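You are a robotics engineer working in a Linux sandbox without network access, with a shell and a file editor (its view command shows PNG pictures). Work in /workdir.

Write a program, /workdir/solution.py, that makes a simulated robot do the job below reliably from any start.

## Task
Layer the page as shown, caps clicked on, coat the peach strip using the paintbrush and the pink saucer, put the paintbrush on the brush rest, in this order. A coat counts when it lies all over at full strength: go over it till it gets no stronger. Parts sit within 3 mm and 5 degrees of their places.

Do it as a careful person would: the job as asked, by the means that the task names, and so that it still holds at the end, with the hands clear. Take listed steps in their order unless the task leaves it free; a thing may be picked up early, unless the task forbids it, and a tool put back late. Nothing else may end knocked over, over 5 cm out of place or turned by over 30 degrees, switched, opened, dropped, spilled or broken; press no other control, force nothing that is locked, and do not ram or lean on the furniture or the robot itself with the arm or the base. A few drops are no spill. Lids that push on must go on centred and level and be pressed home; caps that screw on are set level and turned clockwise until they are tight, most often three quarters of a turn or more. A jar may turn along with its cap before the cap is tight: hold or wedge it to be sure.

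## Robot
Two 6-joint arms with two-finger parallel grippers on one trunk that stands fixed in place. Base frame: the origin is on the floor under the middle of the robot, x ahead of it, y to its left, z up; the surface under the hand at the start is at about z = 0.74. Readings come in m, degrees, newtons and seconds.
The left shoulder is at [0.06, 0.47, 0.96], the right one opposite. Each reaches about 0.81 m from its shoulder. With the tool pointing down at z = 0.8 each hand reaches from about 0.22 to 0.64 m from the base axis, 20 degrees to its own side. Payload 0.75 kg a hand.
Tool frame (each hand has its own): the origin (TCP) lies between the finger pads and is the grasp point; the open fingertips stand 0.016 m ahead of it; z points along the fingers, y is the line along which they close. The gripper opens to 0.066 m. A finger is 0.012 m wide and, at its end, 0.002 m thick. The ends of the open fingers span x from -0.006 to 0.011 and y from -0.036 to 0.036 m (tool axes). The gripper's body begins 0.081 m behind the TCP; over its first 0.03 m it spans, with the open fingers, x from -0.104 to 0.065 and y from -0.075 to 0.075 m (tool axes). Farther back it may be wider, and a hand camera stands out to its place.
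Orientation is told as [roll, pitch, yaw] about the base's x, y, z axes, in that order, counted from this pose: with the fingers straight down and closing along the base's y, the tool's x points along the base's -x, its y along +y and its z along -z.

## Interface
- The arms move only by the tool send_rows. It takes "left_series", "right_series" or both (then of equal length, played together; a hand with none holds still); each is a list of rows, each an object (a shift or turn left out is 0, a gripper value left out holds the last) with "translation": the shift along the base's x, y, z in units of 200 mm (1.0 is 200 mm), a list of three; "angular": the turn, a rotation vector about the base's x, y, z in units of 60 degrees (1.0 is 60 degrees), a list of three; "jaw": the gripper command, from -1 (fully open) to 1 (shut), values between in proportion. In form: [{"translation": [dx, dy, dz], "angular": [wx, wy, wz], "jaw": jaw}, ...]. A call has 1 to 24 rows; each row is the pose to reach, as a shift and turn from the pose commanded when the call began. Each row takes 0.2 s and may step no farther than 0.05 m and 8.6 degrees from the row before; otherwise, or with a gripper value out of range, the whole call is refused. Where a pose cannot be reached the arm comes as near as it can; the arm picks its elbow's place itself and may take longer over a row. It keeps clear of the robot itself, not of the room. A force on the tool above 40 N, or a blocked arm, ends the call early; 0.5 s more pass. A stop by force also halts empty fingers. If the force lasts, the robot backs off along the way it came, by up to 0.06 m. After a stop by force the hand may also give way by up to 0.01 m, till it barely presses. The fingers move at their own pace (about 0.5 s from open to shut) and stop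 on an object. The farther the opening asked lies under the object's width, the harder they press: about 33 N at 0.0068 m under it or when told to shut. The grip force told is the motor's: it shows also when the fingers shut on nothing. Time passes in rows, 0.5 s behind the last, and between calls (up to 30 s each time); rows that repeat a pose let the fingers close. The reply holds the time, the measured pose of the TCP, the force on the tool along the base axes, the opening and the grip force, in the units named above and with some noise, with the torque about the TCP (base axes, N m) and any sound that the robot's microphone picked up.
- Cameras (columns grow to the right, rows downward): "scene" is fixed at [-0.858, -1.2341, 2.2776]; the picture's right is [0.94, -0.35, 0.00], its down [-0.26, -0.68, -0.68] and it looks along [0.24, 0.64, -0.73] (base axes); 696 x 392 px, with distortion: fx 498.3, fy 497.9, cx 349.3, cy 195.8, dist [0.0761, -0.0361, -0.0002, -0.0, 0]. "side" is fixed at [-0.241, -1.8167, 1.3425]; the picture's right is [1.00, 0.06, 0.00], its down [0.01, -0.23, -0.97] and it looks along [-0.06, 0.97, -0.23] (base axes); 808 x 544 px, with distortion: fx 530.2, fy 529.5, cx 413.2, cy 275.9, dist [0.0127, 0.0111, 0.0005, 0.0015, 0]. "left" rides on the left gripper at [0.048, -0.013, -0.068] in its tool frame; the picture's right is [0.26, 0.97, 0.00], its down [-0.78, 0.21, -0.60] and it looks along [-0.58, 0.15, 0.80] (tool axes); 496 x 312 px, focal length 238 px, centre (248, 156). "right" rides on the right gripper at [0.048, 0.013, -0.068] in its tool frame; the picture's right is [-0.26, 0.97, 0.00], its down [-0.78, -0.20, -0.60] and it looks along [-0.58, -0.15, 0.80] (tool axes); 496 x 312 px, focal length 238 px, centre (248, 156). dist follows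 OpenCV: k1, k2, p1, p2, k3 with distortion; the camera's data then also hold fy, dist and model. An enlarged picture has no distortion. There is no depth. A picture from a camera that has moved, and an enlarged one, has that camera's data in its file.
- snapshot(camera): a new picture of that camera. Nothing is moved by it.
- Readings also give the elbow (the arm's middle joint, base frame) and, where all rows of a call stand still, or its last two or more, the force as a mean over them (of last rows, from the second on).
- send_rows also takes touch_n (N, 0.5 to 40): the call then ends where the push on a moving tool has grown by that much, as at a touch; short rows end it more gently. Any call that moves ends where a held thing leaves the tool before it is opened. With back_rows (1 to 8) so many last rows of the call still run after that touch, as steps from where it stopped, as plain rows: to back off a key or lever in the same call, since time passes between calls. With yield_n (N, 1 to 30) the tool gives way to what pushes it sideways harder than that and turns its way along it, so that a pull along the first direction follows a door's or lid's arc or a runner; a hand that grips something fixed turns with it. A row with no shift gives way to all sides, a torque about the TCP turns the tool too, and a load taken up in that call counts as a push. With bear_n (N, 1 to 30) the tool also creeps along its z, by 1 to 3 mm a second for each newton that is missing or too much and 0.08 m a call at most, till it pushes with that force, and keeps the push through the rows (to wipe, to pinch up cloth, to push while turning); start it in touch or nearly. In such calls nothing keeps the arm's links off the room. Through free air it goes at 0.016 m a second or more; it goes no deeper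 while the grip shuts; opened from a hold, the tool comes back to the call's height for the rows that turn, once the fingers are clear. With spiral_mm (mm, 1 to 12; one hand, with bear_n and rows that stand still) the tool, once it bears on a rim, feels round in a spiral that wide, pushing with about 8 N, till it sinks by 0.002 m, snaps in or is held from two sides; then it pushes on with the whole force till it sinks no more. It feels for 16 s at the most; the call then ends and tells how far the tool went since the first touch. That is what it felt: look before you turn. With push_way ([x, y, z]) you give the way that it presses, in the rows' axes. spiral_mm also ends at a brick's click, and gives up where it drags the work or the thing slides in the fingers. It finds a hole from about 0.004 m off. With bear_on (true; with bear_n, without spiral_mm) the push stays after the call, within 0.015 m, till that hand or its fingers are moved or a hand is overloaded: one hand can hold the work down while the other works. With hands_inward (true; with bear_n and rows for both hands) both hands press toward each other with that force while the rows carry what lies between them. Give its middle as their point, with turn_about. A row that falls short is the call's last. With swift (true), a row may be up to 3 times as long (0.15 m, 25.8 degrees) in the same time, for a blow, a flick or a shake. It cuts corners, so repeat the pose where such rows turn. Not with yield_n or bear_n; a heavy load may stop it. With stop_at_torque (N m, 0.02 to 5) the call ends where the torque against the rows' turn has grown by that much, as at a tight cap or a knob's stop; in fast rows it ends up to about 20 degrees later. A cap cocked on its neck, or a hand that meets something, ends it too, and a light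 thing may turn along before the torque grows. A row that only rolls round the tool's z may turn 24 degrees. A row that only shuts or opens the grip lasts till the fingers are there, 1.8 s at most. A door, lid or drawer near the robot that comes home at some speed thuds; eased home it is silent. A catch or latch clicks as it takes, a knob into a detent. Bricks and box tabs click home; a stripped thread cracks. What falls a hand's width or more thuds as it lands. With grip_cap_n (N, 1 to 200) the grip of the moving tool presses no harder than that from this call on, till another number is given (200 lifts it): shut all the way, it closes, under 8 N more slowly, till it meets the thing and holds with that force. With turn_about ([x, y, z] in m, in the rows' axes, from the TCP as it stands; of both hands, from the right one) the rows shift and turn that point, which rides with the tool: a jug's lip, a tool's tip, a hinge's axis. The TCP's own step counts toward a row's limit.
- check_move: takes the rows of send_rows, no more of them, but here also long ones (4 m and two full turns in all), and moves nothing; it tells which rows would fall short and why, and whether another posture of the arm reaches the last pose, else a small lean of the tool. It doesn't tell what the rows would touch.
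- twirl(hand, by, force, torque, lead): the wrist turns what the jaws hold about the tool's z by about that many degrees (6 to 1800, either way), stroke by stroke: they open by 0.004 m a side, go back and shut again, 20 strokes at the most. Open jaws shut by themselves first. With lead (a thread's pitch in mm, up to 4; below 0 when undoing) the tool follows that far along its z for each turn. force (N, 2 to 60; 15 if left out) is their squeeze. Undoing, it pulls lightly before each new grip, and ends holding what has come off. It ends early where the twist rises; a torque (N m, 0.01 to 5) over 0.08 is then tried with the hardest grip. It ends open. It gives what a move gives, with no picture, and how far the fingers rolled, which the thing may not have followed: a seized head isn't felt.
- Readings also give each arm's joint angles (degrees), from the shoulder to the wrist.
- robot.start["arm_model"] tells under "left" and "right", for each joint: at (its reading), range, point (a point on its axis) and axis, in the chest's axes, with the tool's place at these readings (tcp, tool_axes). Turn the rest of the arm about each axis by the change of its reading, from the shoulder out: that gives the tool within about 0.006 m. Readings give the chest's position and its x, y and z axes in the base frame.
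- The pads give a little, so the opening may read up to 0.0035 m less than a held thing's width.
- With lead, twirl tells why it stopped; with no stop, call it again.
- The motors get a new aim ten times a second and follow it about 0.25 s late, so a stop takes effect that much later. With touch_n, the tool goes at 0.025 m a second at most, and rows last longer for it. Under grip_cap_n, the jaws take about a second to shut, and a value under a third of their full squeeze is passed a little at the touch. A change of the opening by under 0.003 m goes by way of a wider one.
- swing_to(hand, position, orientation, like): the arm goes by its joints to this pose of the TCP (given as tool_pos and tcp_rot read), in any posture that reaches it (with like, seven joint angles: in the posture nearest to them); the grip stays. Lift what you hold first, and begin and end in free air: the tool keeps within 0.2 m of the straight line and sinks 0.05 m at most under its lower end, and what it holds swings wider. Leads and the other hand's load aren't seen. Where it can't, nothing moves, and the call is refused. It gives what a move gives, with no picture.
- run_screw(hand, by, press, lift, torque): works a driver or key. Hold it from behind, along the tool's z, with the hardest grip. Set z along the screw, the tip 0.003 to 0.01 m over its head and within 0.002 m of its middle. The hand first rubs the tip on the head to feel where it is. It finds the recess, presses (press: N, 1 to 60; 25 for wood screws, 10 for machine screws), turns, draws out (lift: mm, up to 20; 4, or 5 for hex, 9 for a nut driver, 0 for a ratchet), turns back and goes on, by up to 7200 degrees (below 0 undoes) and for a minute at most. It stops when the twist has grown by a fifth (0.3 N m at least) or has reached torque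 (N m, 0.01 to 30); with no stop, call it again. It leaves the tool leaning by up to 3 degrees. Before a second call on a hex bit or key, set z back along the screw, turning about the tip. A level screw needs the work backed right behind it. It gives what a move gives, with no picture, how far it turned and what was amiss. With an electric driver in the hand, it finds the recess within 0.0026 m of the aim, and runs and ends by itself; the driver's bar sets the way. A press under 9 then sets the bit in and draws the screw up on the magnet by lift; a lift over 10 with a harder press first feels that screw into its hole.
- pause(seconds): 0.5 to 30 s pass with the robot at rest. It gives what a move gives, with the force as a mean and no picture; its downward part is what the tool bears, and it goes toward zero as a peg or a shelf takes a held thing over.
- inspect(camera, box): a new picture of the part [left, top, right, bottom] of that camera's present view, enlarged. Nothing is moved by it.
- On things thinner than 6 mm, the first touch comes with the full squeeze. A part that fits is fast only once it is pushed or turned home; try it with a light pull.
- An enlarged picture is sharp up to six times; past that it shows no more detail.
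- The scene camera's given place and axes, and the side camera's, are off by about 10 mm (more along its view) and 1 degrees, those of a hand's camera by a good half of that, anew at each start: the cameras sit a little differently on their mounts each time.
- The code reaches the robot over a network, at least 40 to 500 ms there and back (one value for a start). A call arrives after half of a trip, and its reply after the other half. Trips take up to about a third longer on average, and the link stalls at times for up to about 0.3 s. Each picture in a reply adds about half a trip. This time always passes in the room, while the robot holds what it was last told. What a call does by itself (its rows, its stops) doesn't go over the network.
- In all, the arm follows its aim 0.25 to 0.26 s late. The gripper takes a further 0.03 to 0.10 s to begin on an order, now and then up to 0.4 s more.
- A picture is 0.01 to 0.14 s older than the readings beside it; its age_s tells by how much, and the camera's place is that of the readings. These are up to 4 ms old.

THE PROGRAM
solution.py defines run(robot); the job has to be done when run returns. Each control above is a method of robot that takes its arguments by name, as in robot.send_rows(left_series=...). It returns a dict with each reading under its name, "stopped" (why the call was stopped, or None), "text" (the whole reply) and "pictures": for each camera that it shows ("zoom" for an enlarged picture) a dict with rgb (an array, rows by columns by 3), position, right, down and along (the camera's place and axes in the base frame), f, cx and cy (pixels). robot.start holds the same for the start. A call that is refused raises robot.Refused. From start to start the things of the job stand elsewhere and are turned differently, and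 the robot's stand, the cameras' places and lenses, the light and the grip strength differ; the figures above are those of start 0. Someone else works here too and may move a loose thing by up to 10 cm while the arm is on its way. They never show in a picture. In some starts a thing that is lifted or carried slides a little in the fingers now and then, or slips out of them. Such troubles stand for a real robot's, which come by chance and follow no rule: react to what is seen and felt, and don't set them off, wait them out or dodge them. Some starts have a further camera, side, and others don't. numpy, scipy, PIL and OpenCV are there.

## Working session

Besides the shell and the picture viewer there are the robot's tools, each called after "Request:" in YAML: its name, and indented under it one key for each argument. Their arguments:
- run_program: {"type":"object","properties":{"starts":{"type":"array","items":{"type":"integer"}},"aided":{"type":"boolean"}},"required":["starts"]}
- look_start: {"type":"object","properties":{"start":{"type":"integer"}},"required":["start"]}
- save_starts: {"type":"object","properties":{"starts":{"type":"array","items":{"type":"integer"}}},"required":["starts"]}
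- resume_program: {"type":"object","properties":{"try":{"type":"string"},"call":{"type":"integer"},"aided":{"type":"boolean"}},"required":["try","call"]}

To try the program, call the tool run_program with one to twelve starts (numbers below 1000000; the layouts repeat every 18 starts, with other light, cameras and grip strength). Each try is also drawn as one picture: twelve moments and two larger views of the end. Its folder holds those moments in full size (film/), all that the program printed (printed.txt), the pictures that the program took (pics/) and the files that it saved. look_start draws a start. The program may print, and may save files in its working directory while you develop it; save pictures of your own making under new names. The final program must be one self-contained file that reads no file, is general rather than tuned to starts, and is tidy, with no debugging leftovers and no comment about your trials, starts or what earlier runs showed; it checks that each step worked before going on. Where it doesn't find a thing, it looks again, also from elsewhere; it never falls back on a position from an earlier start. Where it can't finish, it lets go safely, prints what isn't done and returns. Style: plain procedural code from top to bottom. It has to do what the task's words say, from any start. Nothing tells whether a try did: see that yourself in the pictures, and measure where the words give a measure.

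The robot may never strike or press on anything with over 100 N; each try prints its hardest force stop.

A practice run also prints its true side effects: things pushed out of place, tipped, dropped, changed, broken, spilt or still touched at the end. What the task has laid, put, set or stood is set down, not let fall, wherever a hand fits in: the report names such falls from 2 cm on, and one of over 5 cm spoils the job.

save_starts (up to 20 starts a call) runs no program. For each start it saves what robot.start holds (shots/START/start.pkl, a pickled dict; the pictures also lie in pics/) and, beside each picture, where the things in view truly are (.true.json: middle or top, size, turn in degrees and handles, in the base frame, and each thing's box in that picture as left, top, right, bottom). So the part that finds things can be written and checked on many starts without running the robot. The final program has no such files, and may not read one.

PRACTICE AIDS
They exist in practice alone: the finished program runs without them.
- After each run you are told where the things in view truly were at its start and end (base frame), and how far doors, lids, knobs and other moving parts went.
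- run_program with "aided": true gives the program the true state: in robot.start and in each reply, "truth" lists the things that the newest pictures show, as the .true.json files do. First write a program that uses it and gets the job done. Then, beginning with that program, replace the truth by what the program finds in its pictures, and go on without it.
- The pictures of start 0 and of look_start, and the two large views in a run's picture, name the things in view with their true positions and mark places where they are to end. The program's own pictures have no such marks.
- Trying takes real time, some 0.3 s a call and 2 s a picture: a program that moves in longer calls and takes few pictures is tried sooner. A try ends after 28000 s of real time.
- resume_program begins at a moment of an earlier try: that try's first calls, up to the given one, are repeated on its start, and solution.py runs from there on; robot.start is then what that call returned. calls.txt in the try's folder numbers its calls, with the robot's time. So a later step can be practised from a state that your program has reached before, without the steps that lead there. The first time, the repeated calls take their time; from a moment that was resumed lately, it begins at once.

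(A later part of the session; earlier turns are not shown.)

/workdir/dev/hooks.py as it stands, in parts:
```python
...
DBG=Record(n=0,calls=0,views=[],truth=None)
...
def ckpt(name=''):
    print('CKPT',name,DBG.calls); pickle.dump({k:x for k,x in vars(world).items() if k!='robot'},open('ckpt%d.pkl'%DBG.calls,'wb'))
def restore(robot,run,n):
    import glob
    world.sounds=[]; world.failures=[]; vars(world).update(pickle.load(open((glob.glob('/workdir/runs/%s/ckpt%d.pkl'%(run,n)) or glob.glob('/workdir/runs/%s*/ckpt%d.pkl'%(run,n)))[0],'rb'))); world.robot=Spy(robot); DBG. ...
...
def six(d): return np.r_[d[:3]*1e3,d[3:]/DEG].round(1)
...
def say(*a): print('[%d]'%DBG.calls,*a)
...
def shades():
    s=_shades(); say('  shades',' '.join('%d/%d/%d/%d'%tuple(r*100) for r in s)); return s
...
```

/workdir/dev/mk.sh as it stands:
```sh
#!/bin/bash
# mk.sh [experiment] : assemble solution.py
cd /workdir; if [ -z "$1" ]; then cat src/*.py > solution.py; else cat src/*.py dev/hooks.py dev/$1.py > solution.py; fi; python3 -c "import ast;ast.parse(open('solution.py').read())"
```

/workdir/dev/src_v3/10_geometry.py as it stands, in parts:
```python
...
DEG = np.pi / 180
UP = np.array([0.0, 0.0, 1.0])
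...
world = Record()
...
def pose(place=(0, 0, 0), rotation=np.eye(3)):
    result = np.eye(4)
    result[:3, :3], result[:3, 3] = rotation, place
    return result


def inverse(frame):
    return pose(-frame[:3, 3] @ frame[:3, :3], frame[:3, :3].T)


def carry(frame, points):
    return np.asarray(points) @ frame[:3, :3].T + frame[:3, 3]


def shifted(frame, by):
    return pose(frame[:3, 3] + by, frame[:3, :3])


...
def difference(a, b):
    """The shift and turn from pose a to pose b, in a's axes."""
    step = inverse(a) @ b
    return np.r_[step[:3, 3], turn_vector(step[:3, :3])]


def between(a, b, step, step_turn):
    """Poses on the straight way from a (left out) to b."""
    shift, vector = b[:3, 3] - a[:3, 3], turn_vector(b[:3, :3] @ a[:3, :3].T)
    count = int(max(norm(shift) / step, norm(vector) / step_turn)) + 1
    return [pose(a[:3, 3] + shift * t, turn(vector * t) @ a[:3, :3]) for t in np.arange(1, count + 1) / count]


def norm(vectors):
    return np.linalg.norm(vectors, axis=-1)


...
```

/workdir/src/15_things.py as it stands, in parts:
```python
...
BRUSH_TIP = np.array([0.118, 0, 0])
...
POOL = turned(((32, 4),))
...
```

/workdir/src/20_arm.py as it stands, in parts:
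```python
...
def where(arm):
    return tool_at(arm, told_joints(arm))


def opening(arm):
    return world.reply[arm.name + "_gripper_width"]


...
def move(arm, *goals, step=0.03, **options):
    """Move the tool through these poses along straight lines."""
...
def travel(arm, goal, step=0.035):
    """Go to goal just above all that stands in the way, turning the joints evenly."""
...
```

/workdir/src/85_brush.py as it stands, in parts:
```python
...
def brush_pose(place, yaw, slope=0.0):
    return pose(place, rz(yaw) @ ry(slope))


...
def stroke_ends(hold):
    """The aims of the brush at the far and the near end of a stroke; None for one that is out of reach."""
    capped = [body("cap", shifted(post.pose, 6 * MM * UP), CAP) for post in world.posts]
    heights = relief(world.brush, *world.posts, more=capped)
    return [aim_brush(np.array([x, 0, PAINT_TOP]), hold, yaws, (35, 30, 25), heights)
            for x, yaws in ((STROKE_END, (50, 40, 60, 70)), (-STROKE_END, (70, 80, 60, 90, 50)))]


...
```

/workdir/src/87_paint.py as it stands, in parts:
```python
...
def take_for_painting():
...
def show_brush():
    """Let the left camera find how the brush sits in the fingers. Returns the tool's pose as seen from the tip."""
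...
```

View /workdir/view/a.png

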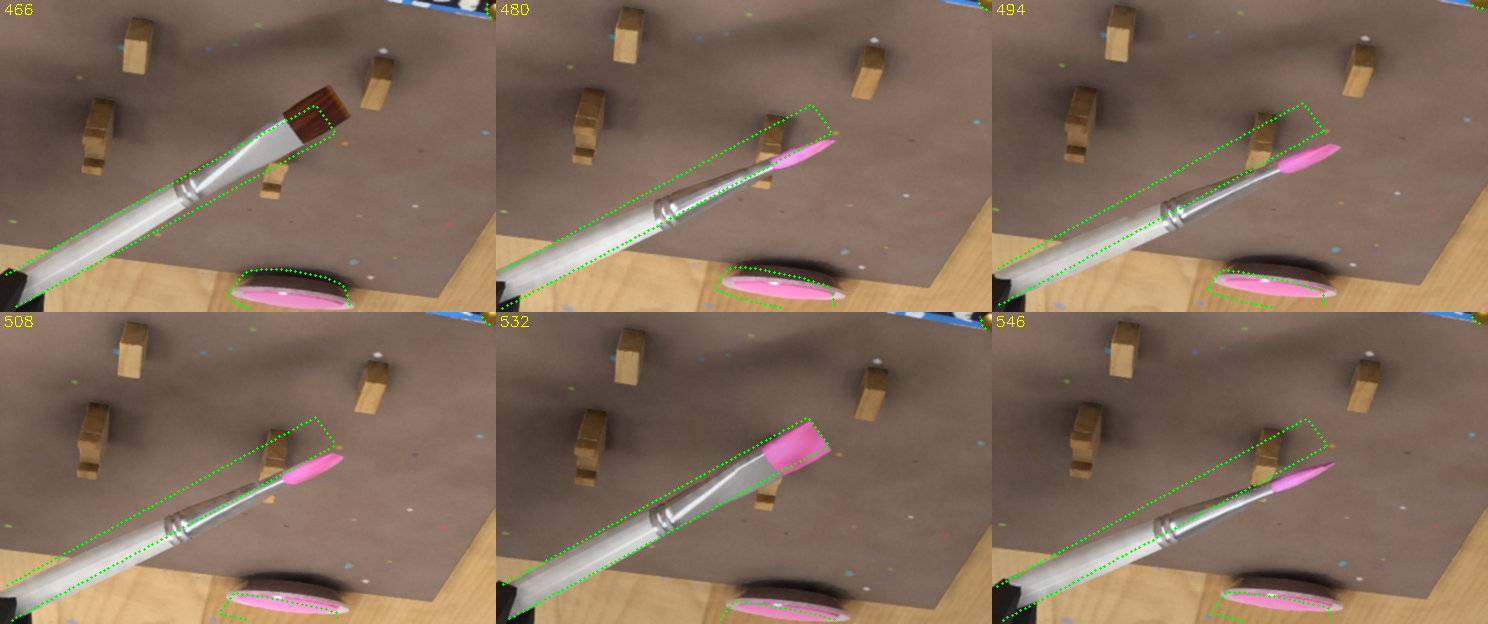

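```bash
cd /workdir/dev; cat > ptools.py <<'EOF'
def tr(tag,J=(.438,.05,.74),cam='right',use=False):
    r=world.robot.snapshot(camera=cam); T={t['name']:t for t in r.get('truth',[])}; arm=world.right
    if 'paintbrush' not in T or 'paintbrush bristles' not in T:
        if cam=='right': return tr(tag,J,'scene',use)
        return say('T',tag,'unseen')
    b,h=T['paintbrush'],T['paintbrush bristles']; c=np.array(b['centre'])-J; p=np.array(h['pivot'])-J; W=where(arm)
    x=(p-c)/norm(p-c); y=np.array(h['axis'],float); y-=x*(x@y); y/=norm(y); y*=np.sign(y@W[:3,1])
    B=pose(p-x*.096,np.array([x,y,np.cross(x,y)]).T); I=inverse(W)@B
    say('T',tag,'pivot',(p*1e3).round(),'bend',h['now'],'c in tool',(I[:3,3]*1e3).round(),'pitch %.1f'%(np.arcsin(I[2,0])/DEG),'roll %.0f'%(np.arcsin(I[1,2])/DEG),'w',opening(arm),'F',world.reply['right_ft_force'],'vs belief',six(difference(W@inverse(arm.grip),B)) if arm.held else '')
    if use: arm.grip=inverse(B)@W
    return pose(-BRUSH_TIP)@arm.grip
EOF
cat ptools.py > x24.py; cat >> x24.py <<'EOF'
DBG.deep=1; DBG.most=0
def run(robot):
    restore(robot,'044',454); arm=world.right
    take_for_painting(); tr('shut'); move(arm,shifted(where(arm),.05*UP)); tr('lifted'); show_brush(); hold=tr('shown',use=True)
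    pool=carry(world.saucer.pose,POOL).mean(0)
    for k in range(2):
        tip=brush_pose(pool-.006*UP,10*DEG,35*DEG)
        travel(arm,shifted(tip@hold,.025*UP)); tr('over'); move(arm,tip@hold,step=.005); tr('dipped'); move(arm,shifted(where(arm),.035*UP)); hold=tr('out',use=True)
        show_brush(); hold=tr('shown',use=True); far,near=[e.tip for e in stroke_ends(hold)]
        travel(arm,shifted(far@hold,.02*UP)); move(arm,far@hold,step=.01); tr('far')
        for a,b in ((far,near),(near,far)):
            move(arm,*[t@hold for t in between(a,b,.012,5*DEG)],step=.016); tr('end')
        move(arm,shifted(where(arm),.035*UP)); tr('up',use=True); show_brush(); shades(); hold=tr('shown',use=True)
    ckpt()
EOF
./mk.sh x24
```

```text
(no output)
```

Request:
resume_program:
  try: "044_start0"
  call: 454
  aided: true

```text
start 0: the program ran to its end; ended at 845 s after 65 calls; force stops 0; side effects: page brush is still touched; picture: runs/048_start0/film.png
truly, at the start (base frame, m): blue strip middle [0.44, 0.275, 0.763], turned -90.0 degrees; blue strip middle [0.44, -0.1, 0.763], turned -90.0 degrees; black strip middle [0.44, 0.355, 0.763], turned -90.0 degrees; black strip middle [0.44, 0.425, 0.763], turned -90.0 degrees; peach strip middle [0.44, 0.188, 0.763], turned -90.0 degrees; post cap middle [0.461, -0.264, 0.755], turned 53.0 degrees; post cap middle [0.576, -0.062, 0.755], turned -141.0 degrees; post cap middle [0.283, 0.088, 0.747], turned 86.0 degrees; post cap middle [0.49, -0.226, 0.755], turned -106.0 degrees; post cap middle [0.407, -0.405, 0.746], turned 103.0 degrees; paintbrush middle [0.514, -0.193, 0.769], turned 171.0 degrees; pink saucer middle [0.496, -0.38, 0.753], turned 12.0 degrees; brush rest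 top [0.415, -0.185, 0.765], turned 90.0 degrees; paintbrush bristles middle [0.41, -0.177, 0.773], turned to 0.1 degrees (shut -45.0, open 45.0); journal with brass posts middle [0.44, 0.05, 0.765], turned -90.0 degrees; brown work board middle [0.44, 0.05, 0.755], turned -90.0 degrees
truly, at the end (base frame, m): blue strip middle [0.438, 0.09, 0.763], turned -90.0 degrees; blue strip middle [0.438, 0.01, 0.763], turned -90.0 degrees; black strip middle [0.439, 0.09, 0.767], turned -90.0 degrees; black strip middle [0.438, 0.009, 0.767], turned -90.0 degrees; peach strip middle [0.438, 0.051, 0.771], turned -90.0 degrees; post cap middle [0.353, 0.01, 0.776], turned 99.0 degrees; post cap middle [0.525, 0.09, 0.776], turned -168.0 degrees; post cap middle [0.525, 0.01, 0.776], turned -26.0 degrees; post cap middle [0.353, 0.05, 0.78], turned 127.0 degrees; post cap middle [0.353, 0.09, 0.776], turned -73.0 degrees; post cap middle [0.525, 0.05, 0.78], turned -168.0 degrees; paintbrush middle [0.376, -0.112, 0.852], turned 30.0 degrees; pink saucer middle [0.496, -0.381, 0.753], turned 12.0 degrees; brush rest top [0.414, -0.185, 0.765], turned 90.0 degrees; paintbrush bristles middle [0.458, -0.064, 0.808], turned to 0.1 degrees (shut -45.0, open 45.0); journal with brass posts middle [0.439, 0.05, 0.765], turned -90.0 degrees
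truly, parts that move: paintbrush bristles turns from -45 (shut) to 45 (open) degrees: 0.1 at the start, -24.8 to 0.1 on the way, 0.1 at the end
s 106/105/109/104 106/108/109/104 105/108/106/105 104/108/109/105 104/108/110/105 105/107/108/106 104/109/108/107 102/106/109/105 104/106/107/104 106/107/105/103 106/106/108/104 104/106/108/103
[495] T shown pivot [  15. -120.   70.] bend 0.1 c in tool [-13.  -0.  30.] pitch 42.0 roll -31 w 0.0083 F [0.9, -0.2, 0.2] vs belief [ 3.2  1.1  0.6 -0.2  1.2 -0.7]
[497] T over pivot [  41. -431.   53.] bend 0.1 c in tool [-14.   0.  30.] pitch 41.8 roll -31 w 0.0083 F [-0.2, 0.5, 0.3] vs belief [ 0.8  0.5  0.2  0.2 -0.3 -0.2]
[499] T dipped pivot [  39. -432.   26.] bend -24.7 c in tool [-14.  -0.  30.] pitch 41.8 roll -32 w 0.0083 F [-0.8, -1.1, -0.3] vs belief [ 0.8  0.1  0.3  0.3 -0.1  0.2]
[501] T out pivot [  39. -431.   63.] bend 0.1 c in tool [-14.  -0.  29.] pitch 41.9 roll -31 w 0.0083 F [-1.3, -0.7, 0.0] vs belief [ 0.7  0.4  1.1 -0.1 -0.2 -0.2]
[504]   loc <genexpr> brush [-3.1  0.8 -0.   0.1 -1.3  0.8] 98 0.62 True
[504]   loc <genexpr> brush [-3.4  0.2 -0.5  0.5 -1.3  0.7] 96 0.60 True
[504]   loc <genexpr> brush [-4.  -1.2 -1.5  2.7 -1.1  0.2] 102 0.65 True
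[505] T shown pivot [  11. -118.   69.] bend 0.1 c in tool [-13.  -1.  30.] pitch 40.9 roll -31 w 0.0083 F [-0.8, -1.3, -0.9] vs belief [ 3.9  0.2  0.9 -2.5  0.4  0.7]
[508] T far pivot [ 48. -15.  40.] bend -16.5 c in tool [-13.  -1.  29.] pitch 41.5 roll -31 w 0.0083 F [-0.7, -2.5, 1.4] vs belief [-1.2 -0.3  0.3  0.   0.6 -0.3]
[510] T end pivot [-64. -15.  43.] bend -6.7 c in tool [-13.  -2.  29.] pitch 40.1 roll -31 w 0.0083 F [0.1, 0.0, -0.1] vs belief [-1.4 -0.6  0.9 -0.3 -1.   0.1]
[512] T end pivot [ 50. -14.  44.] bend -4.9 c in tool [-13.  -2.  30.] pitch 39.5 roll -31 w 0.0083 F [-2.0, -3.3, -0.2] vs belief [-1.  -0.9  0.5 -0.5 -1.5  0.3]
[514] T up pivot [ 49. -13.  78.] bend 0.1 c in tool [-13.  -1.  29.] pitch 39.9 roll -31 w 0.0083 F [1.8, 2.1, 0.0] vs belief [-1.  -0.1  0.7 -0.7 -1.1  0.1]
[517]   loc <genexpr> brush [-2.9  0.6 -0.8  0.2 -0.8  0.5] 99 0.62 True
[517]   loc <genexpr> brush [-3.   0.4 -1.   0.4 -0.8  0.5] 95 0.61 True
[517]   loc <genexpr> brush [-3.7 -0.3 -1.5  2.3  1.8 -3.8] 91 0.58 True
[518]   shades 106/105/109/104 106/108/109/104 105/108/106/105 105/108/109/105 105/108/110/104 105/106/108/106 103/108/108/107 102/106/109/106 103/106/107/104 105/107/105/103 106/106/108/104 104/106/108/102
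[519] T shown pivot [  14. -118.   71.] bend 0.1 c in tool [-14.  -1.  29.] pitch 40.1 roll -31 w 0.0083 F [-0.6, 0.1, 1.1] vs belief [ 3.6  0.3  0.7  0.   0.9 -0.6]
CKPT  519
```

```bash
cd /workdir; wc -l src/*; cat src/85_brush* src/87_paint*
```

```text
  113 src/10_geometry.py
  130 src/15_things.py
  267 src/20_arm.py
  196 src/30_vision.py
  130 src/40_calibration.py
  197 src/50_find.py
  127 src/60_handling.py
   69 src/70_strips.py
  148 src/80_caps.py
  110 src/85_brush.py
  102 src/87_paint.py
   62 src/90_job.py
 1651 total


# ---------------------------------------------------------------- the brush

PAINT_TOP, PAINT_HALF, STROKE_END = PAGE_TOP + 3 * LAYER, (0.075, 0.024), 0.06


def brush_pose(place, yaw, slope=0.0):
    return pose(place, rz(yaw) @ ry(slope))


def brush_grips(frame, xs, pitches):
    """Poses of the tool on the handle; pitches are counted toward the bristles, from across the handle."""
    yaw, slope = bearing(frame[:, 0]), -np.arcsin(frame[2, 0])
    for x, pitch, below in product(xs, pitches, (7.5 * MM, 6 * MM, 4.5 * MM)):
        point = carry(frame, [x, 0, 0])
        for way in (1, -1):
            tool = grasp(point, yaw + (way < 0) * np.pi, way * (pitch * DEG - slope), point[2] - below)
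            yield Record(tool=tool, x=x, pitch=pitch, way=way, score=60 * below)


def clear_places(heights):
    """Poses in which the brush would lie flat, with a score for how far it is from all else."""
    bare = [cv2.distanceTransform(np.uint8(abs(heights[0] - ground) < MM), cv2.DIST_L2, 3) * CELL for ground in (BOARD_TOP, 0)]
    places = []
    for x, y, yaw in product(np.arange(-0.08, 0.101, 0.02), np.arange(-0.54, -0.19, 0.015), range(-45, 106, 15)):
        for ground, clearances in zip((BOARD_TOP, 0), bare):
            frame = brush_pose([x, y, ground + 6.5 * MM], yaw * DEG)
            ends = carry(frame, np.linspace([-0.096, 0, 0], BRUSH_TIP, 12))
            clearance = height_at(clearances, ends).min()
            if clearance > 0.014 and abs(ends[:, 0]).max() < 0.17 and ends[:, 1].min() > -0.56:
                places.append((min(clearance, 0.04) * 60, frame))
    return sorted(places, key=lambda pair: -pair[0])


def aim_brush(place, hold, yaws, slopes, heights):
    """The best pose of the brush's tip, pressed lightly on that place; hold is the tool's pose as seen from the tip."""
    points, aims = np.vstack([hand_points(WIDTH["brush"]), carry(inverse(hold), np.vstack([HANDLE, FERRULE]) - BRUSH_TIP)]), []
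    for yaw, slope in product(yaws, slopes):
        tip = brush_pose(place - 0.011 * np.sin(slope * DEG) * UP, yaw * DEG, slope * DEG)
        score = ease(world.right, tip @ hold, points, heights) - abs(yaw - yaws[0]) / 150 - abs(slope - slopes[0]) / 25
        aims.append(Record(score=score, tip=tip))
    return best(aims)


def stroke_ends(hold):
    """The aims of the brush at the far and the near end of a stroke; None for one that is out of reach."""
    capped = [body("cap", shifted(post.pose, 6 * MM * UP), CAP) for post in world.posts]
    heights = relief(world.brush, *world.posts, more=capped)
    return [aim_brush(np.array([x, 0, PAINT_TOP]), hold, yaws, (35, 30, 25), heights)
            for x, yaws in ((STROKE_END, (50, 40, 60, 70)), (-STROKE_END, (70, 80, 60, 90, 50)))]


def painting_grips():
    """Grips on the handle, in the brush's frame, with which the strip is in reach and the brush can be laid on its rest."""
    heights, grips = relief(world.brush, *world.caps), []
    for grip in brush_grips(pose(), (-0.015, 0.0, -0.076), [45]):
        ends = stroke_ends(pose(-BRUSH_TIP) @ grip.tool) if grip.way > 0 else [None]
        if all(ends):
            grip.score += ends[0].score + ease(world.right, ON_REST @ grip.tool, hand_points(0.03), heights) - 12 * abs(grip.x + 0.015)
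            grips.append(grip)
    return grips


def plan_painting_grip(frame, heights, grips):
    """The best of these grips on a brush at that pose, or None."""
    plans, points = [], hand_points(0.03)
    for grip in grips:
        tool = level_brush(frame) @ grip.tool
        score = grip.score + ease(world.right, tool, points, heights)
        plans.append(Record(score=score, arm=world.right, thing=world.brush, tool=tool, width=0.03))
    return best(plans)


def move_brush_aside():
    """Lay the brush flat on a clear spot, where it can be gripped for painting."""
    brush, arm = world.brush, world.right
    seek(brush)
    heights, points = relief(brush), hand_points(0.03)
    takes = list(brush_grips(brush.pose, (0.015, 0, 0.03, -0.02, 0.045, -0.04), (0, 15, -15, 30, -30)))
    for plan in takes:
        plan.score += ease(arm, plan.tool, points, heights) - 15 * abs(plan.x - 0.015) - abs(plan.pitch) / 40
    takes, grips, plans = sorted(takes, key=lambda plan: -plan.score)[:10], painting_grips(), []
    for clear, frame in clear_places(heights)[:80]:
        later = plan_painting_grip(frame, heights, grips)
        for plan in takes if later else ():
            goal = frame @ inverse(level_brush(brush.pose)) @ plan.tool
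            goal = shifted(goal, max(1.5 * MM, frame[2, 3] - 5.5 * MM - carry(goal, FINGER_TIP)[:, 2].min()) * UP)
            score = plan.score + clear + later.score + ease(arm, goal, points, heights)
            plans.append(Record(score=score, arm=arm, thing=brush, tool=plan.tool, width=0.03, goal=goal))
    plan = best(plans)
    if not plan:
        raise Trouble("the paintbrush can't be gripped")
    take(plan)
    set_down(arm, plan.goal, plan.width)
    see_brush()


def level_brush(frame):
    return brush_pose(frame[:3, 3], bearing(frame[:, 0]), -np.arcsin(frame[2, 0]))


def see_brush():
    """Find the brush anew from above."""
    brush = world.brush
    view = look_at(world.right, brush.pose[:3, 3], 0.22)
    fit = locate([view], brush, brush.pose, np.r_[3 * MM, 3 * MM, MM, 5 * DEG, 2 * DEG, 3 * DEG], 9)
    brush.pose, brush.lost = fit.pose, not fit.seen
    lay_flat(brush)
    seek(brush)


# ---------------------------------------------------------------- painting

def take_for_painting():
    seek(world.saucer)
    for _ in range(3):
        seek(world.brush)
        plan = plan_painting_grip(world.brush.pose, relief(world.brush), painting_grips())
        if plan and abs(world.brush.pose[2, 2]) > np.cos(12 * DEG):
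            return take(plan)
        move_brush_aside()
    raise Trouble("the paintbrush can't be gripped for painting")


def watch_page():
    """Bring the left hand to where its camera sees the whole page and what is held beside it."""
    arm = world.left
    post = within_reach(arm, hand_pose([0, 0.24, 0.22], -90 * DEG, 8 * DEG))
    if norm(where(arm)[:3, 3] - post[:3, 3]) > 0.02:
        arm.jaw = WIDEST
        travel(arm, post)


def show_brush():
    """Let the left camera find how the brush sits in the fingers. Returns the tool's pose as seen from the tip."""
    arm = world.right
    travel(arm, within_reach(arm, brush_pose([0.03, -0.11, 0.06], 30 * DEG, 25 * DEG) @ pose(-BRUSH_TIP) @ arm.grip))
    watch_page()
    see_held(arm, world.left)
    return pose(-BRUSH_TIP) @ arm.grip


def shades():
    """How light the coat is, patch by patch, against the bare ends of the strip; rows run along the strip."""
    view = look(world.left, [0, 0, PAINT_TOP], 0.26)
    xs, ys = (np.arange(MM / 2 - half, half, MM) for half in PAINT_HALF)
    coated, bare = (from_above(view, along, ys, PAINT_TOP)[0][..., 1] for along in (xs, np.r_[-0.097:-0.078:MM, 0.078:0.097:MM]))
    return cv2.resize(coated, (4, 12), interpolation=cv2.INTER_AREA) / np.percentile(bare, 65)


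def dip(hold, deeper):
    """Load the brush in the saucer."""
    arm, saucer = world.right, world.saucer
    fit = locate([look_at(arm, saucer.pose[:3, 3], 0.21)], saucer, saucer.pose, np.r_[4 * MM, 4 * MM, MM, 2 * DEG, 2 * DEG, 0.1 * DEG], 13)
    saucer.pose, saucer.lost = fit.pose, not fit.seen
    if saucer.lost:
        raise Setback("the saucer has moved")
    pool, outward = carry(saucer.pose, POOL).mean(0), bearing(saucer.pose[:3, 3] - arm.shoulder) / DEG
    aim = aim_brush(pool - deeper * UP, hold, outward + np.array([0, 25, -25, 50, -50]), (50, 42, 35), relief(world.brush, saucer))
    if not aim:
        raise Trouble("the saucer is out of the brush's reach")
    travel(arm, shifted(aim.tip @ hold, 0.025 * UP))
    move(arm, *[shifted(aim.tip, aim.tip[:3, 0] * [by, by, 0]) @ hold for by in (0, -0.008, 0.004, -0.008)], step=0.005)
    move(arm, shifted(where(arm), HOVER * UP), step=0.012)


def stroke(hold, deeper):
    """Brush to and fro along the strip."""
    arm, ends = world.right, stroke_ends(hold)
    if not all(ends):
        raise Setback("the paintbrush has shifted in the fingers")
    far, near = (shifted(end.tip, -deeper * UP) for end in ends)
    tips = [far]
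    for end, aside in ((near, 0), (far, -6), (near, -6), (near, 6), (far, 6), (far, 0), (near, 0)):
        tips += between(tips[-1], shifted(end, [0, aside * MM, 0]), 0.012, 5 * DEG)
    travel(arm, shifted(far @ hold, 0.02 * UP))
    move(arm, *[within_reach(arm, tip @ hold) for tip in tips], step=0.016)
    move(arm, shifted(where(arm), HOVER * UP), step=0.012)


def coat_strip():
    """Dip and brush till the coat is dark all along the strip and gets no stronger."""
    take_for_painting()
    hold, deeper = show_brush(), 0
    before = shades()
    for _ in range(10):
        dip(hold, deeper)
        stroke(hold, deeper)
        hold, now = show_brush(), shades()
        if (before - now).max() < 0.04:
            if now[:, ::3].max() < 0.68:
                return
            deeper = min(deeper + 2 * MM, 6 * MM)
        before = now
    print("The coat may not be at full strength everywhere.")


def rest_brush():
    """Lay the brush on its rest, and see that it lies there."""
    arm = world.right
    if not arm.held:
        seek(world.brush)
        if on_rest(world.brush):
            return
        take_for_painting()
        show_brush()
    park(world.left)
    set_down(arm, shifted(ON_REST @ arm.grip, MM * UP), 0.03)
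    see_brush()
    if not on_rest(world.brush):
        raise Setback("the paintbrush doesn't lie on its rest")
```

```bash
cd /workdir; cat runs/048_start0/printed.txt | cut -c1-220 | head -120; cat dev/x24.py; cat dev/ptools.py
```

```text
[454] TAKE right brush [  55 -512    9] tilt 3 yaw 30 pitch 47 w 0.03 score 6.07
  [457] sight right False [0. 0. 0. 0. 0. 0.] left [0. 0. 0. 0. 0. 0.]
[457]   loc see_before_g brush [-4.1  0.1 -0.4  0.   0.1  0.2] 62 0.78 True
[460]   settle 0.2 mm 2
[461]   settle 2.0 mm 0
[463]   held 0.0103 [ 3.7  0.  -5.9 -0.1  0.1 -0.1]
[464] T shut pivot [ 142. -462.    7.] bend 0.1 c in tool [-13.  -0.  31.] pitch 47.0 roll -0 w 0.0103 F [-0.8, -1.1, 3.8] vs belief [ 8.8 -0.1 -1.3 -2.1  2.   0.2]
[466] T lifted pivot [ 144. -463.   57.] bend 0.1 c in tool [-13.  -0.  31.] pitch 46.7 roll -1 w 0.0103 F [0.8, -0.8, 1.1] vs belief [ 9.2 -0.3 -1.1 -1.7  1.7 -0. ]
[470]   loc <genexpr> brush [1.4 0.  0.3 0.1 1.2 0.1] 101 0.63 True
[470]   loc <genexpr> brush [ 5.2 -0.4 -0.2  0.3  1.1 -0.1] 120 0.72 True
[470]   loc <genexpr> brush [ 5.1 -0.7 -0.4  1.3  1.  -0.1] 118 0.72 True
[471] T shown pivot [  21. -118.   65.] bend 0.1 c in tool [-14.   0.  29.] pitch 47.1 roll -1 w 0.0103 F [-0.6, 0.2, -0.7] vs belief [ 2.9  0.7  1.1 -1.4  1.  -0.5]
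[473] T over pivot [  39. -432.   47.] bend 0.1 c in tool [-14.   0.  30.] pitch 47.1 roll -1 w 0.0103 F [-0.3, 0.3, -0.6] vs belief [ 1.   0.2 -0.3 -0.   0.1  0. ]
[475] T dipped pivot [  43. -431.   30.] bend -11.7 c in tool [-14.   1.  30.] pitch 42.6 roll -32 w 0.0083 F [0.7, 0.1, 0.2] vs belief [ 0.5  0.3 -0.8 30.8 -4.2  1.6]
[477] T out pivot [  46. -431.   67.] bend 0.1 c in tool [-14.   0.  30.] pitch 42.5 roll -32 w 0.0083 F [-0.5, 0.6, 0.5] vs belief [ 0.8  0.3 -0.9 30.6 -4.3  1.5]
[480]   loc <genexpr> brush [ 1.   0.3  1.  -0.1 -0.8  0.4] 91 0.56 True
[480]   loc <genexpr> brush [-3.2  1.   1.6  0.1 -1.4  1.4] 96 0.62 True
[480]   loc <genexpr> brush [-4.3 -2.5 -0.8  1.4  1.5 -3.4] 79 0.51 True
[481] T shown pivot [  13. -122.   70.] bend 0.1 c in tool [-13.  -1.  30.] pitch 42.7 roll -32 w 0.0083 F [-2.0, -2.5, -1.0] vs belief [ 2.4 -2.5 -0.6  0.   1.8 -1.1]
[484] T far pivot [ 50. -14.  43.] bend -6.3 c in tool [-13.  -1.  30.] pitch 42.5 roll -32 w 0.0083 F [-2.3, -3.5, 0.2] vs belief [-0.4 -0.4 -0.5 -0.  -0.2  0. ]
[486] T end pivot [-66. -15.  41.] bend -11.5 c in tool [-13.  -2.  30.] pitch 42.0 roll -32 w 0.0083 F [-0.6, -1.6, -0.4] vs belief [-0.7 -0.8 -0.  -0.1 -0.8  0.1]
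[488] T end pivot [ 48. -14.  43.] bend -7.7 c in tool [-12.  -1.  30.] pitch 41.7 roll -31 w 0.0083 F [-0.3, -0.9, 1.3] vs belief [-0.9 -0.3 -0.6 -0.4 -1.1  0.1]
[490] T up pivot [ 48. -13.  76.] bend 0.1 c in tool [-13.  -2.  30.] pitch 41.5 roll -31 w 0.0083 F [-0.8, -2.0, -1.0] vs belief [-0.1 -0.7 -0.4 -0.4 -1.1  0.5]
[493]   loc <genexpr> brush [-3.4  0.4 -1.   0.1 -0.9  0.4] 89 0.56 True
[493]   loc <genexpr> brush [-3.8 -0.3 -1.6  0.4 -0.7 -0.1] 86 0.54 True
[493]   loc <genexpr> brush [-4.6 -4.9 -4.6  1.1  1.9 -4.1] 83 0.53 True
[494]   shades 106/105/109/104 106/108/109/104 105/108/106/105 104/108/109/105 104/108/110/105 105/107/108/106 104/109/108/107 102/106/109/105 104/106/107/104 106/107/105/103 106/106/108/104 104/106/108/103
[495] T shown pivot [  15. -120.   70.] bend 0.1 c in tool [-13.  -0.  30.] pitch 42.0 roll -31 w 0.0083 F [0.9, -0.2, 0.2] vs belief [ 3.2  1.1  0.6 -0.2  1.2 -0.7]
[497] T over pivot [  41. -431.   53.] bend 0.1 c in tool [-14.   0.  30.] pitch 41.8 roll -31 w 0.0083 F [-0.2, 0.5, 0.3] vs belief [ 0.8  0.5  0.2  0.2 -0.3 -0.2]
[499] T dipped pivot [  39. -432.   26.] bend -24.7 c in tool [-14.  -0.  30.] pitch 41.8 roll -32 w 0.0083 F [-0.8, -1.1, -0.3] vs belief [ 0.8  0.1  0.3  0.3 -0.1  0.2]
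[501] T out pivot [  39. -431.   63.] bend 0.1 c in tool [-14.  -0.  29.] pitch 41.9 roll -31 w 0.0083 F [-1.3, -0.7, 0.0] vs belief [ 0.7  0.4  1.1 -0.1 -0.2 -0.2]
[504]   loc <genexpr> brush [-3.1  0.8 -0.   0.1 -1.3  0.8] 98 0.62 True
[504]   loc <genexpr> brush [-3.4  0.2 -0.5  0.5 -1.3  0.7] 96 0.60 True
[504]   loc <genexpr> brush [-4.  -1.2 -1.5  2.7 -1.1  0.2] 102 0.65 True
[505] T shown pivot [  11. -118.   69.] bend 0.1 c in tool [-13.  -1.  30.] pitch 40.9 roll -31 w 0.0083 F [-0.8, -1.3, -0.9] vs belief [ 3.9  0.2  0.9 -2.5  0.4  0.7]
[508] T far pivot [ 48. -15.  40.] bend -16.5 c in tool [-13.  -1.  29.] pitch 41.5 roll -31 w 0.0083 F [-0.7, -2.5, 1.4] vs belief [-1.2 -0.3  0.3  0.   0.6 -0.3]
[510] T end pivot [-64. -15.  43.] bend -6.7 c in tool [-13.  -2.  29.] pitch 40.1 roll -31 w 0.0083 F [0.1, 0.0, -0.1] vs belief [-1.4 -0.6  0.9 -0.3 -1.   0.1]
[512] T end pivot [ 50. -14.  44.] bend -4.9 c in tool [-13.  -2.  30.] pitch 39.5 roll -31 w 0.0083 F [-2.0, -3.3, -0.2] vs belief [-1.  -0.9  0.5 -0.5 -1.5  0.3]
[514] T up pivot [ 49. -13.  78.] bend 0.1 c in tool [-13.  -1.  29.] pitch 39.9 roll -31 w 0.0083 F [1.8, 2.1, 0.0] vs belief [-1.  -0.1  0.7 -0.7 -1.1  0.1]
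[517]   loc <genexpr> brush [-2.9  0.6 -0.8  0.2 -0.8  0.5] 99 0.62 True
[517]   loc <genexpr> brush [-3.   0.4 -1.   0.4 -0.8  0.5] 95 0.61 True
[517]   loc <genexpr> brush [-3.7 -0.3 -1.5  2.3  1.8 -3.8] 91 0.58 True
[518]   shades 106/105/109/104 106/108/109/104 105/108/106/105 105/108/109/105 105/108/110/104 105/106/108/106 103/108/108/107 102/106/109/106 103/106/107/104 105/107/105/103 106/106/108/104 104/106/108/102
[519] T shown pivot [  14. -118.   71.] bend 0.1 c in tool [-14.  -1.  29.] pitch 40.1 roll -31 w 0.0083 F [-0.6, 0.1, 1.1] vs belief [ 3.6  0.3  0.7  0.   0.9 -0.6]
CKPT  519
def tr(tag,J=(.438,.05,.74),cam='right',use=False):
    r=world.robot.snapshot(camera=cam); T={t['name']:t for t in r.get('truth',[])}; arm=world.right
    if 'paintbrush' not in T or 'paintbrush bristles' not in T:
        if cam=='right': return tr(tag,J,'scene',use)
        return say('T',tag,'unseen')
    b,h=T['paintbrush'],T['paintbrush bristles']; c=np.array(b['centre'])-J; p=np.array(h['pivot'])-J; W=where(arm)
    x=(p-c)/norm(p-c); y=np.array(h['axis'],float); y-=x*(x@y); y/=norm(y); y*=np.sign(y@W[:3,1])
    B=pose(p-x*.096,np.array([x,y,np.cross(x,y)]).T); I=inverse(W)@B
    say('T',tag,'pivot',(p*1e3).round(),'bend',h['now'],'c in tool',(I[:3,3]*1e3).round(),'pitch %.1f'%(np.arcsin(I[2,0])/DEG),'roll %.0f'%(np.arcsin(I[1,2])/DEG),'w',opening(arm),'F',world.reply['right_ft_force'],'vs belief',six(difference(W@inverse(arm.grip),B)) if arm.held else '')
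    if use: arm.grip=inverse(B)@W
    return pose(-BRUSH_TIP)@arm.grip
DBG.deep=1; DBG.most=0
def run(robot):
    restore(robot,'044',454); arm=world.right
    take_for_painting(); tr('shut'); move(arm,shifted(where(arm),.05*UP)); tr('lifted'); show_brush(); hold=tr('shown',use=True)
    pool=carry(world.saucer.pose,POOL).mean(0)
    for k in range(2):
        tip=brush_pose(pool-.006*UP,10*DEG,35*DEG)
        travel(arm,shifted(tip@hold,.025*UP)); tr('over'); move(arm,tip@hold,step=.005); tr('dipped'); move(arm,shifted(where(arm),.035*UP)); hold=tr('out',use=True)
        show_brush(); hold=tr('shown',use=True); far,near=[e.tip for e in stroke_ends(hold)]
        travel(arm,shifted(far@hold,.02*UP)); move(arm,far@hold,step=.01); tr('far')
        for a,b in ((far,near),(near,far)):
            move(arm,*[t@hold for t in between(a,b,.012,5*DEG)],step=.016); tr('end')
        move(arm,shifted(where(arm),.035*UP)); tr('up',use=True); show_brush(); shades(); hold=tr('shown',use=True)
    ckpt()
def tr(tag,J=(.438,.05,.74),cam='right',use=False):
    r=world.robot.snapshot(camera=cam); T={t['name']:t for t in r.get('truth',[])}; arm=world.right
    if 'paintbrush' not in T or 'paintbrush bristles' not in T:
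        if cam=='right': return tr(tag,J,'scene',use)
        return say('T',tag,'unseen')
    b,h=T['paintbrush'],T['paintbrush bristles']; c=np.array(b['centre'])-J; p=np.array(h['pivot'])-J; W=where(arm)
    x=(p-c)/norm(p-c); y=np.array(h['axis'],float); y-=x*(x@y); y/=norm(y); y*=np.sign(y@W[:3,1])
    B=pose(p-x*.096,np.array([x,y,np.cross(x,y)]).T); I=inverse(W)@B
    say('T',tag,'pivot',(p*1e3).round(),'bend',h['now'],'c in tool',(I[:3,3]*1e3).round(),'pitch %.1f'%(np.arcsin(I[2,0])/DEG),'roll %.0f'%(np.arcsin(I[1,2])/DEG),'w',opening(arm),'F',world.reply['right_ft_force'],'vs belief',six(difference(W@inverse(arm.grip),B)) if arm.held else '')
    if use: arm.grip=inverse(B)@W
    return pose(-BRUSH_TIP)@arm.grip
```

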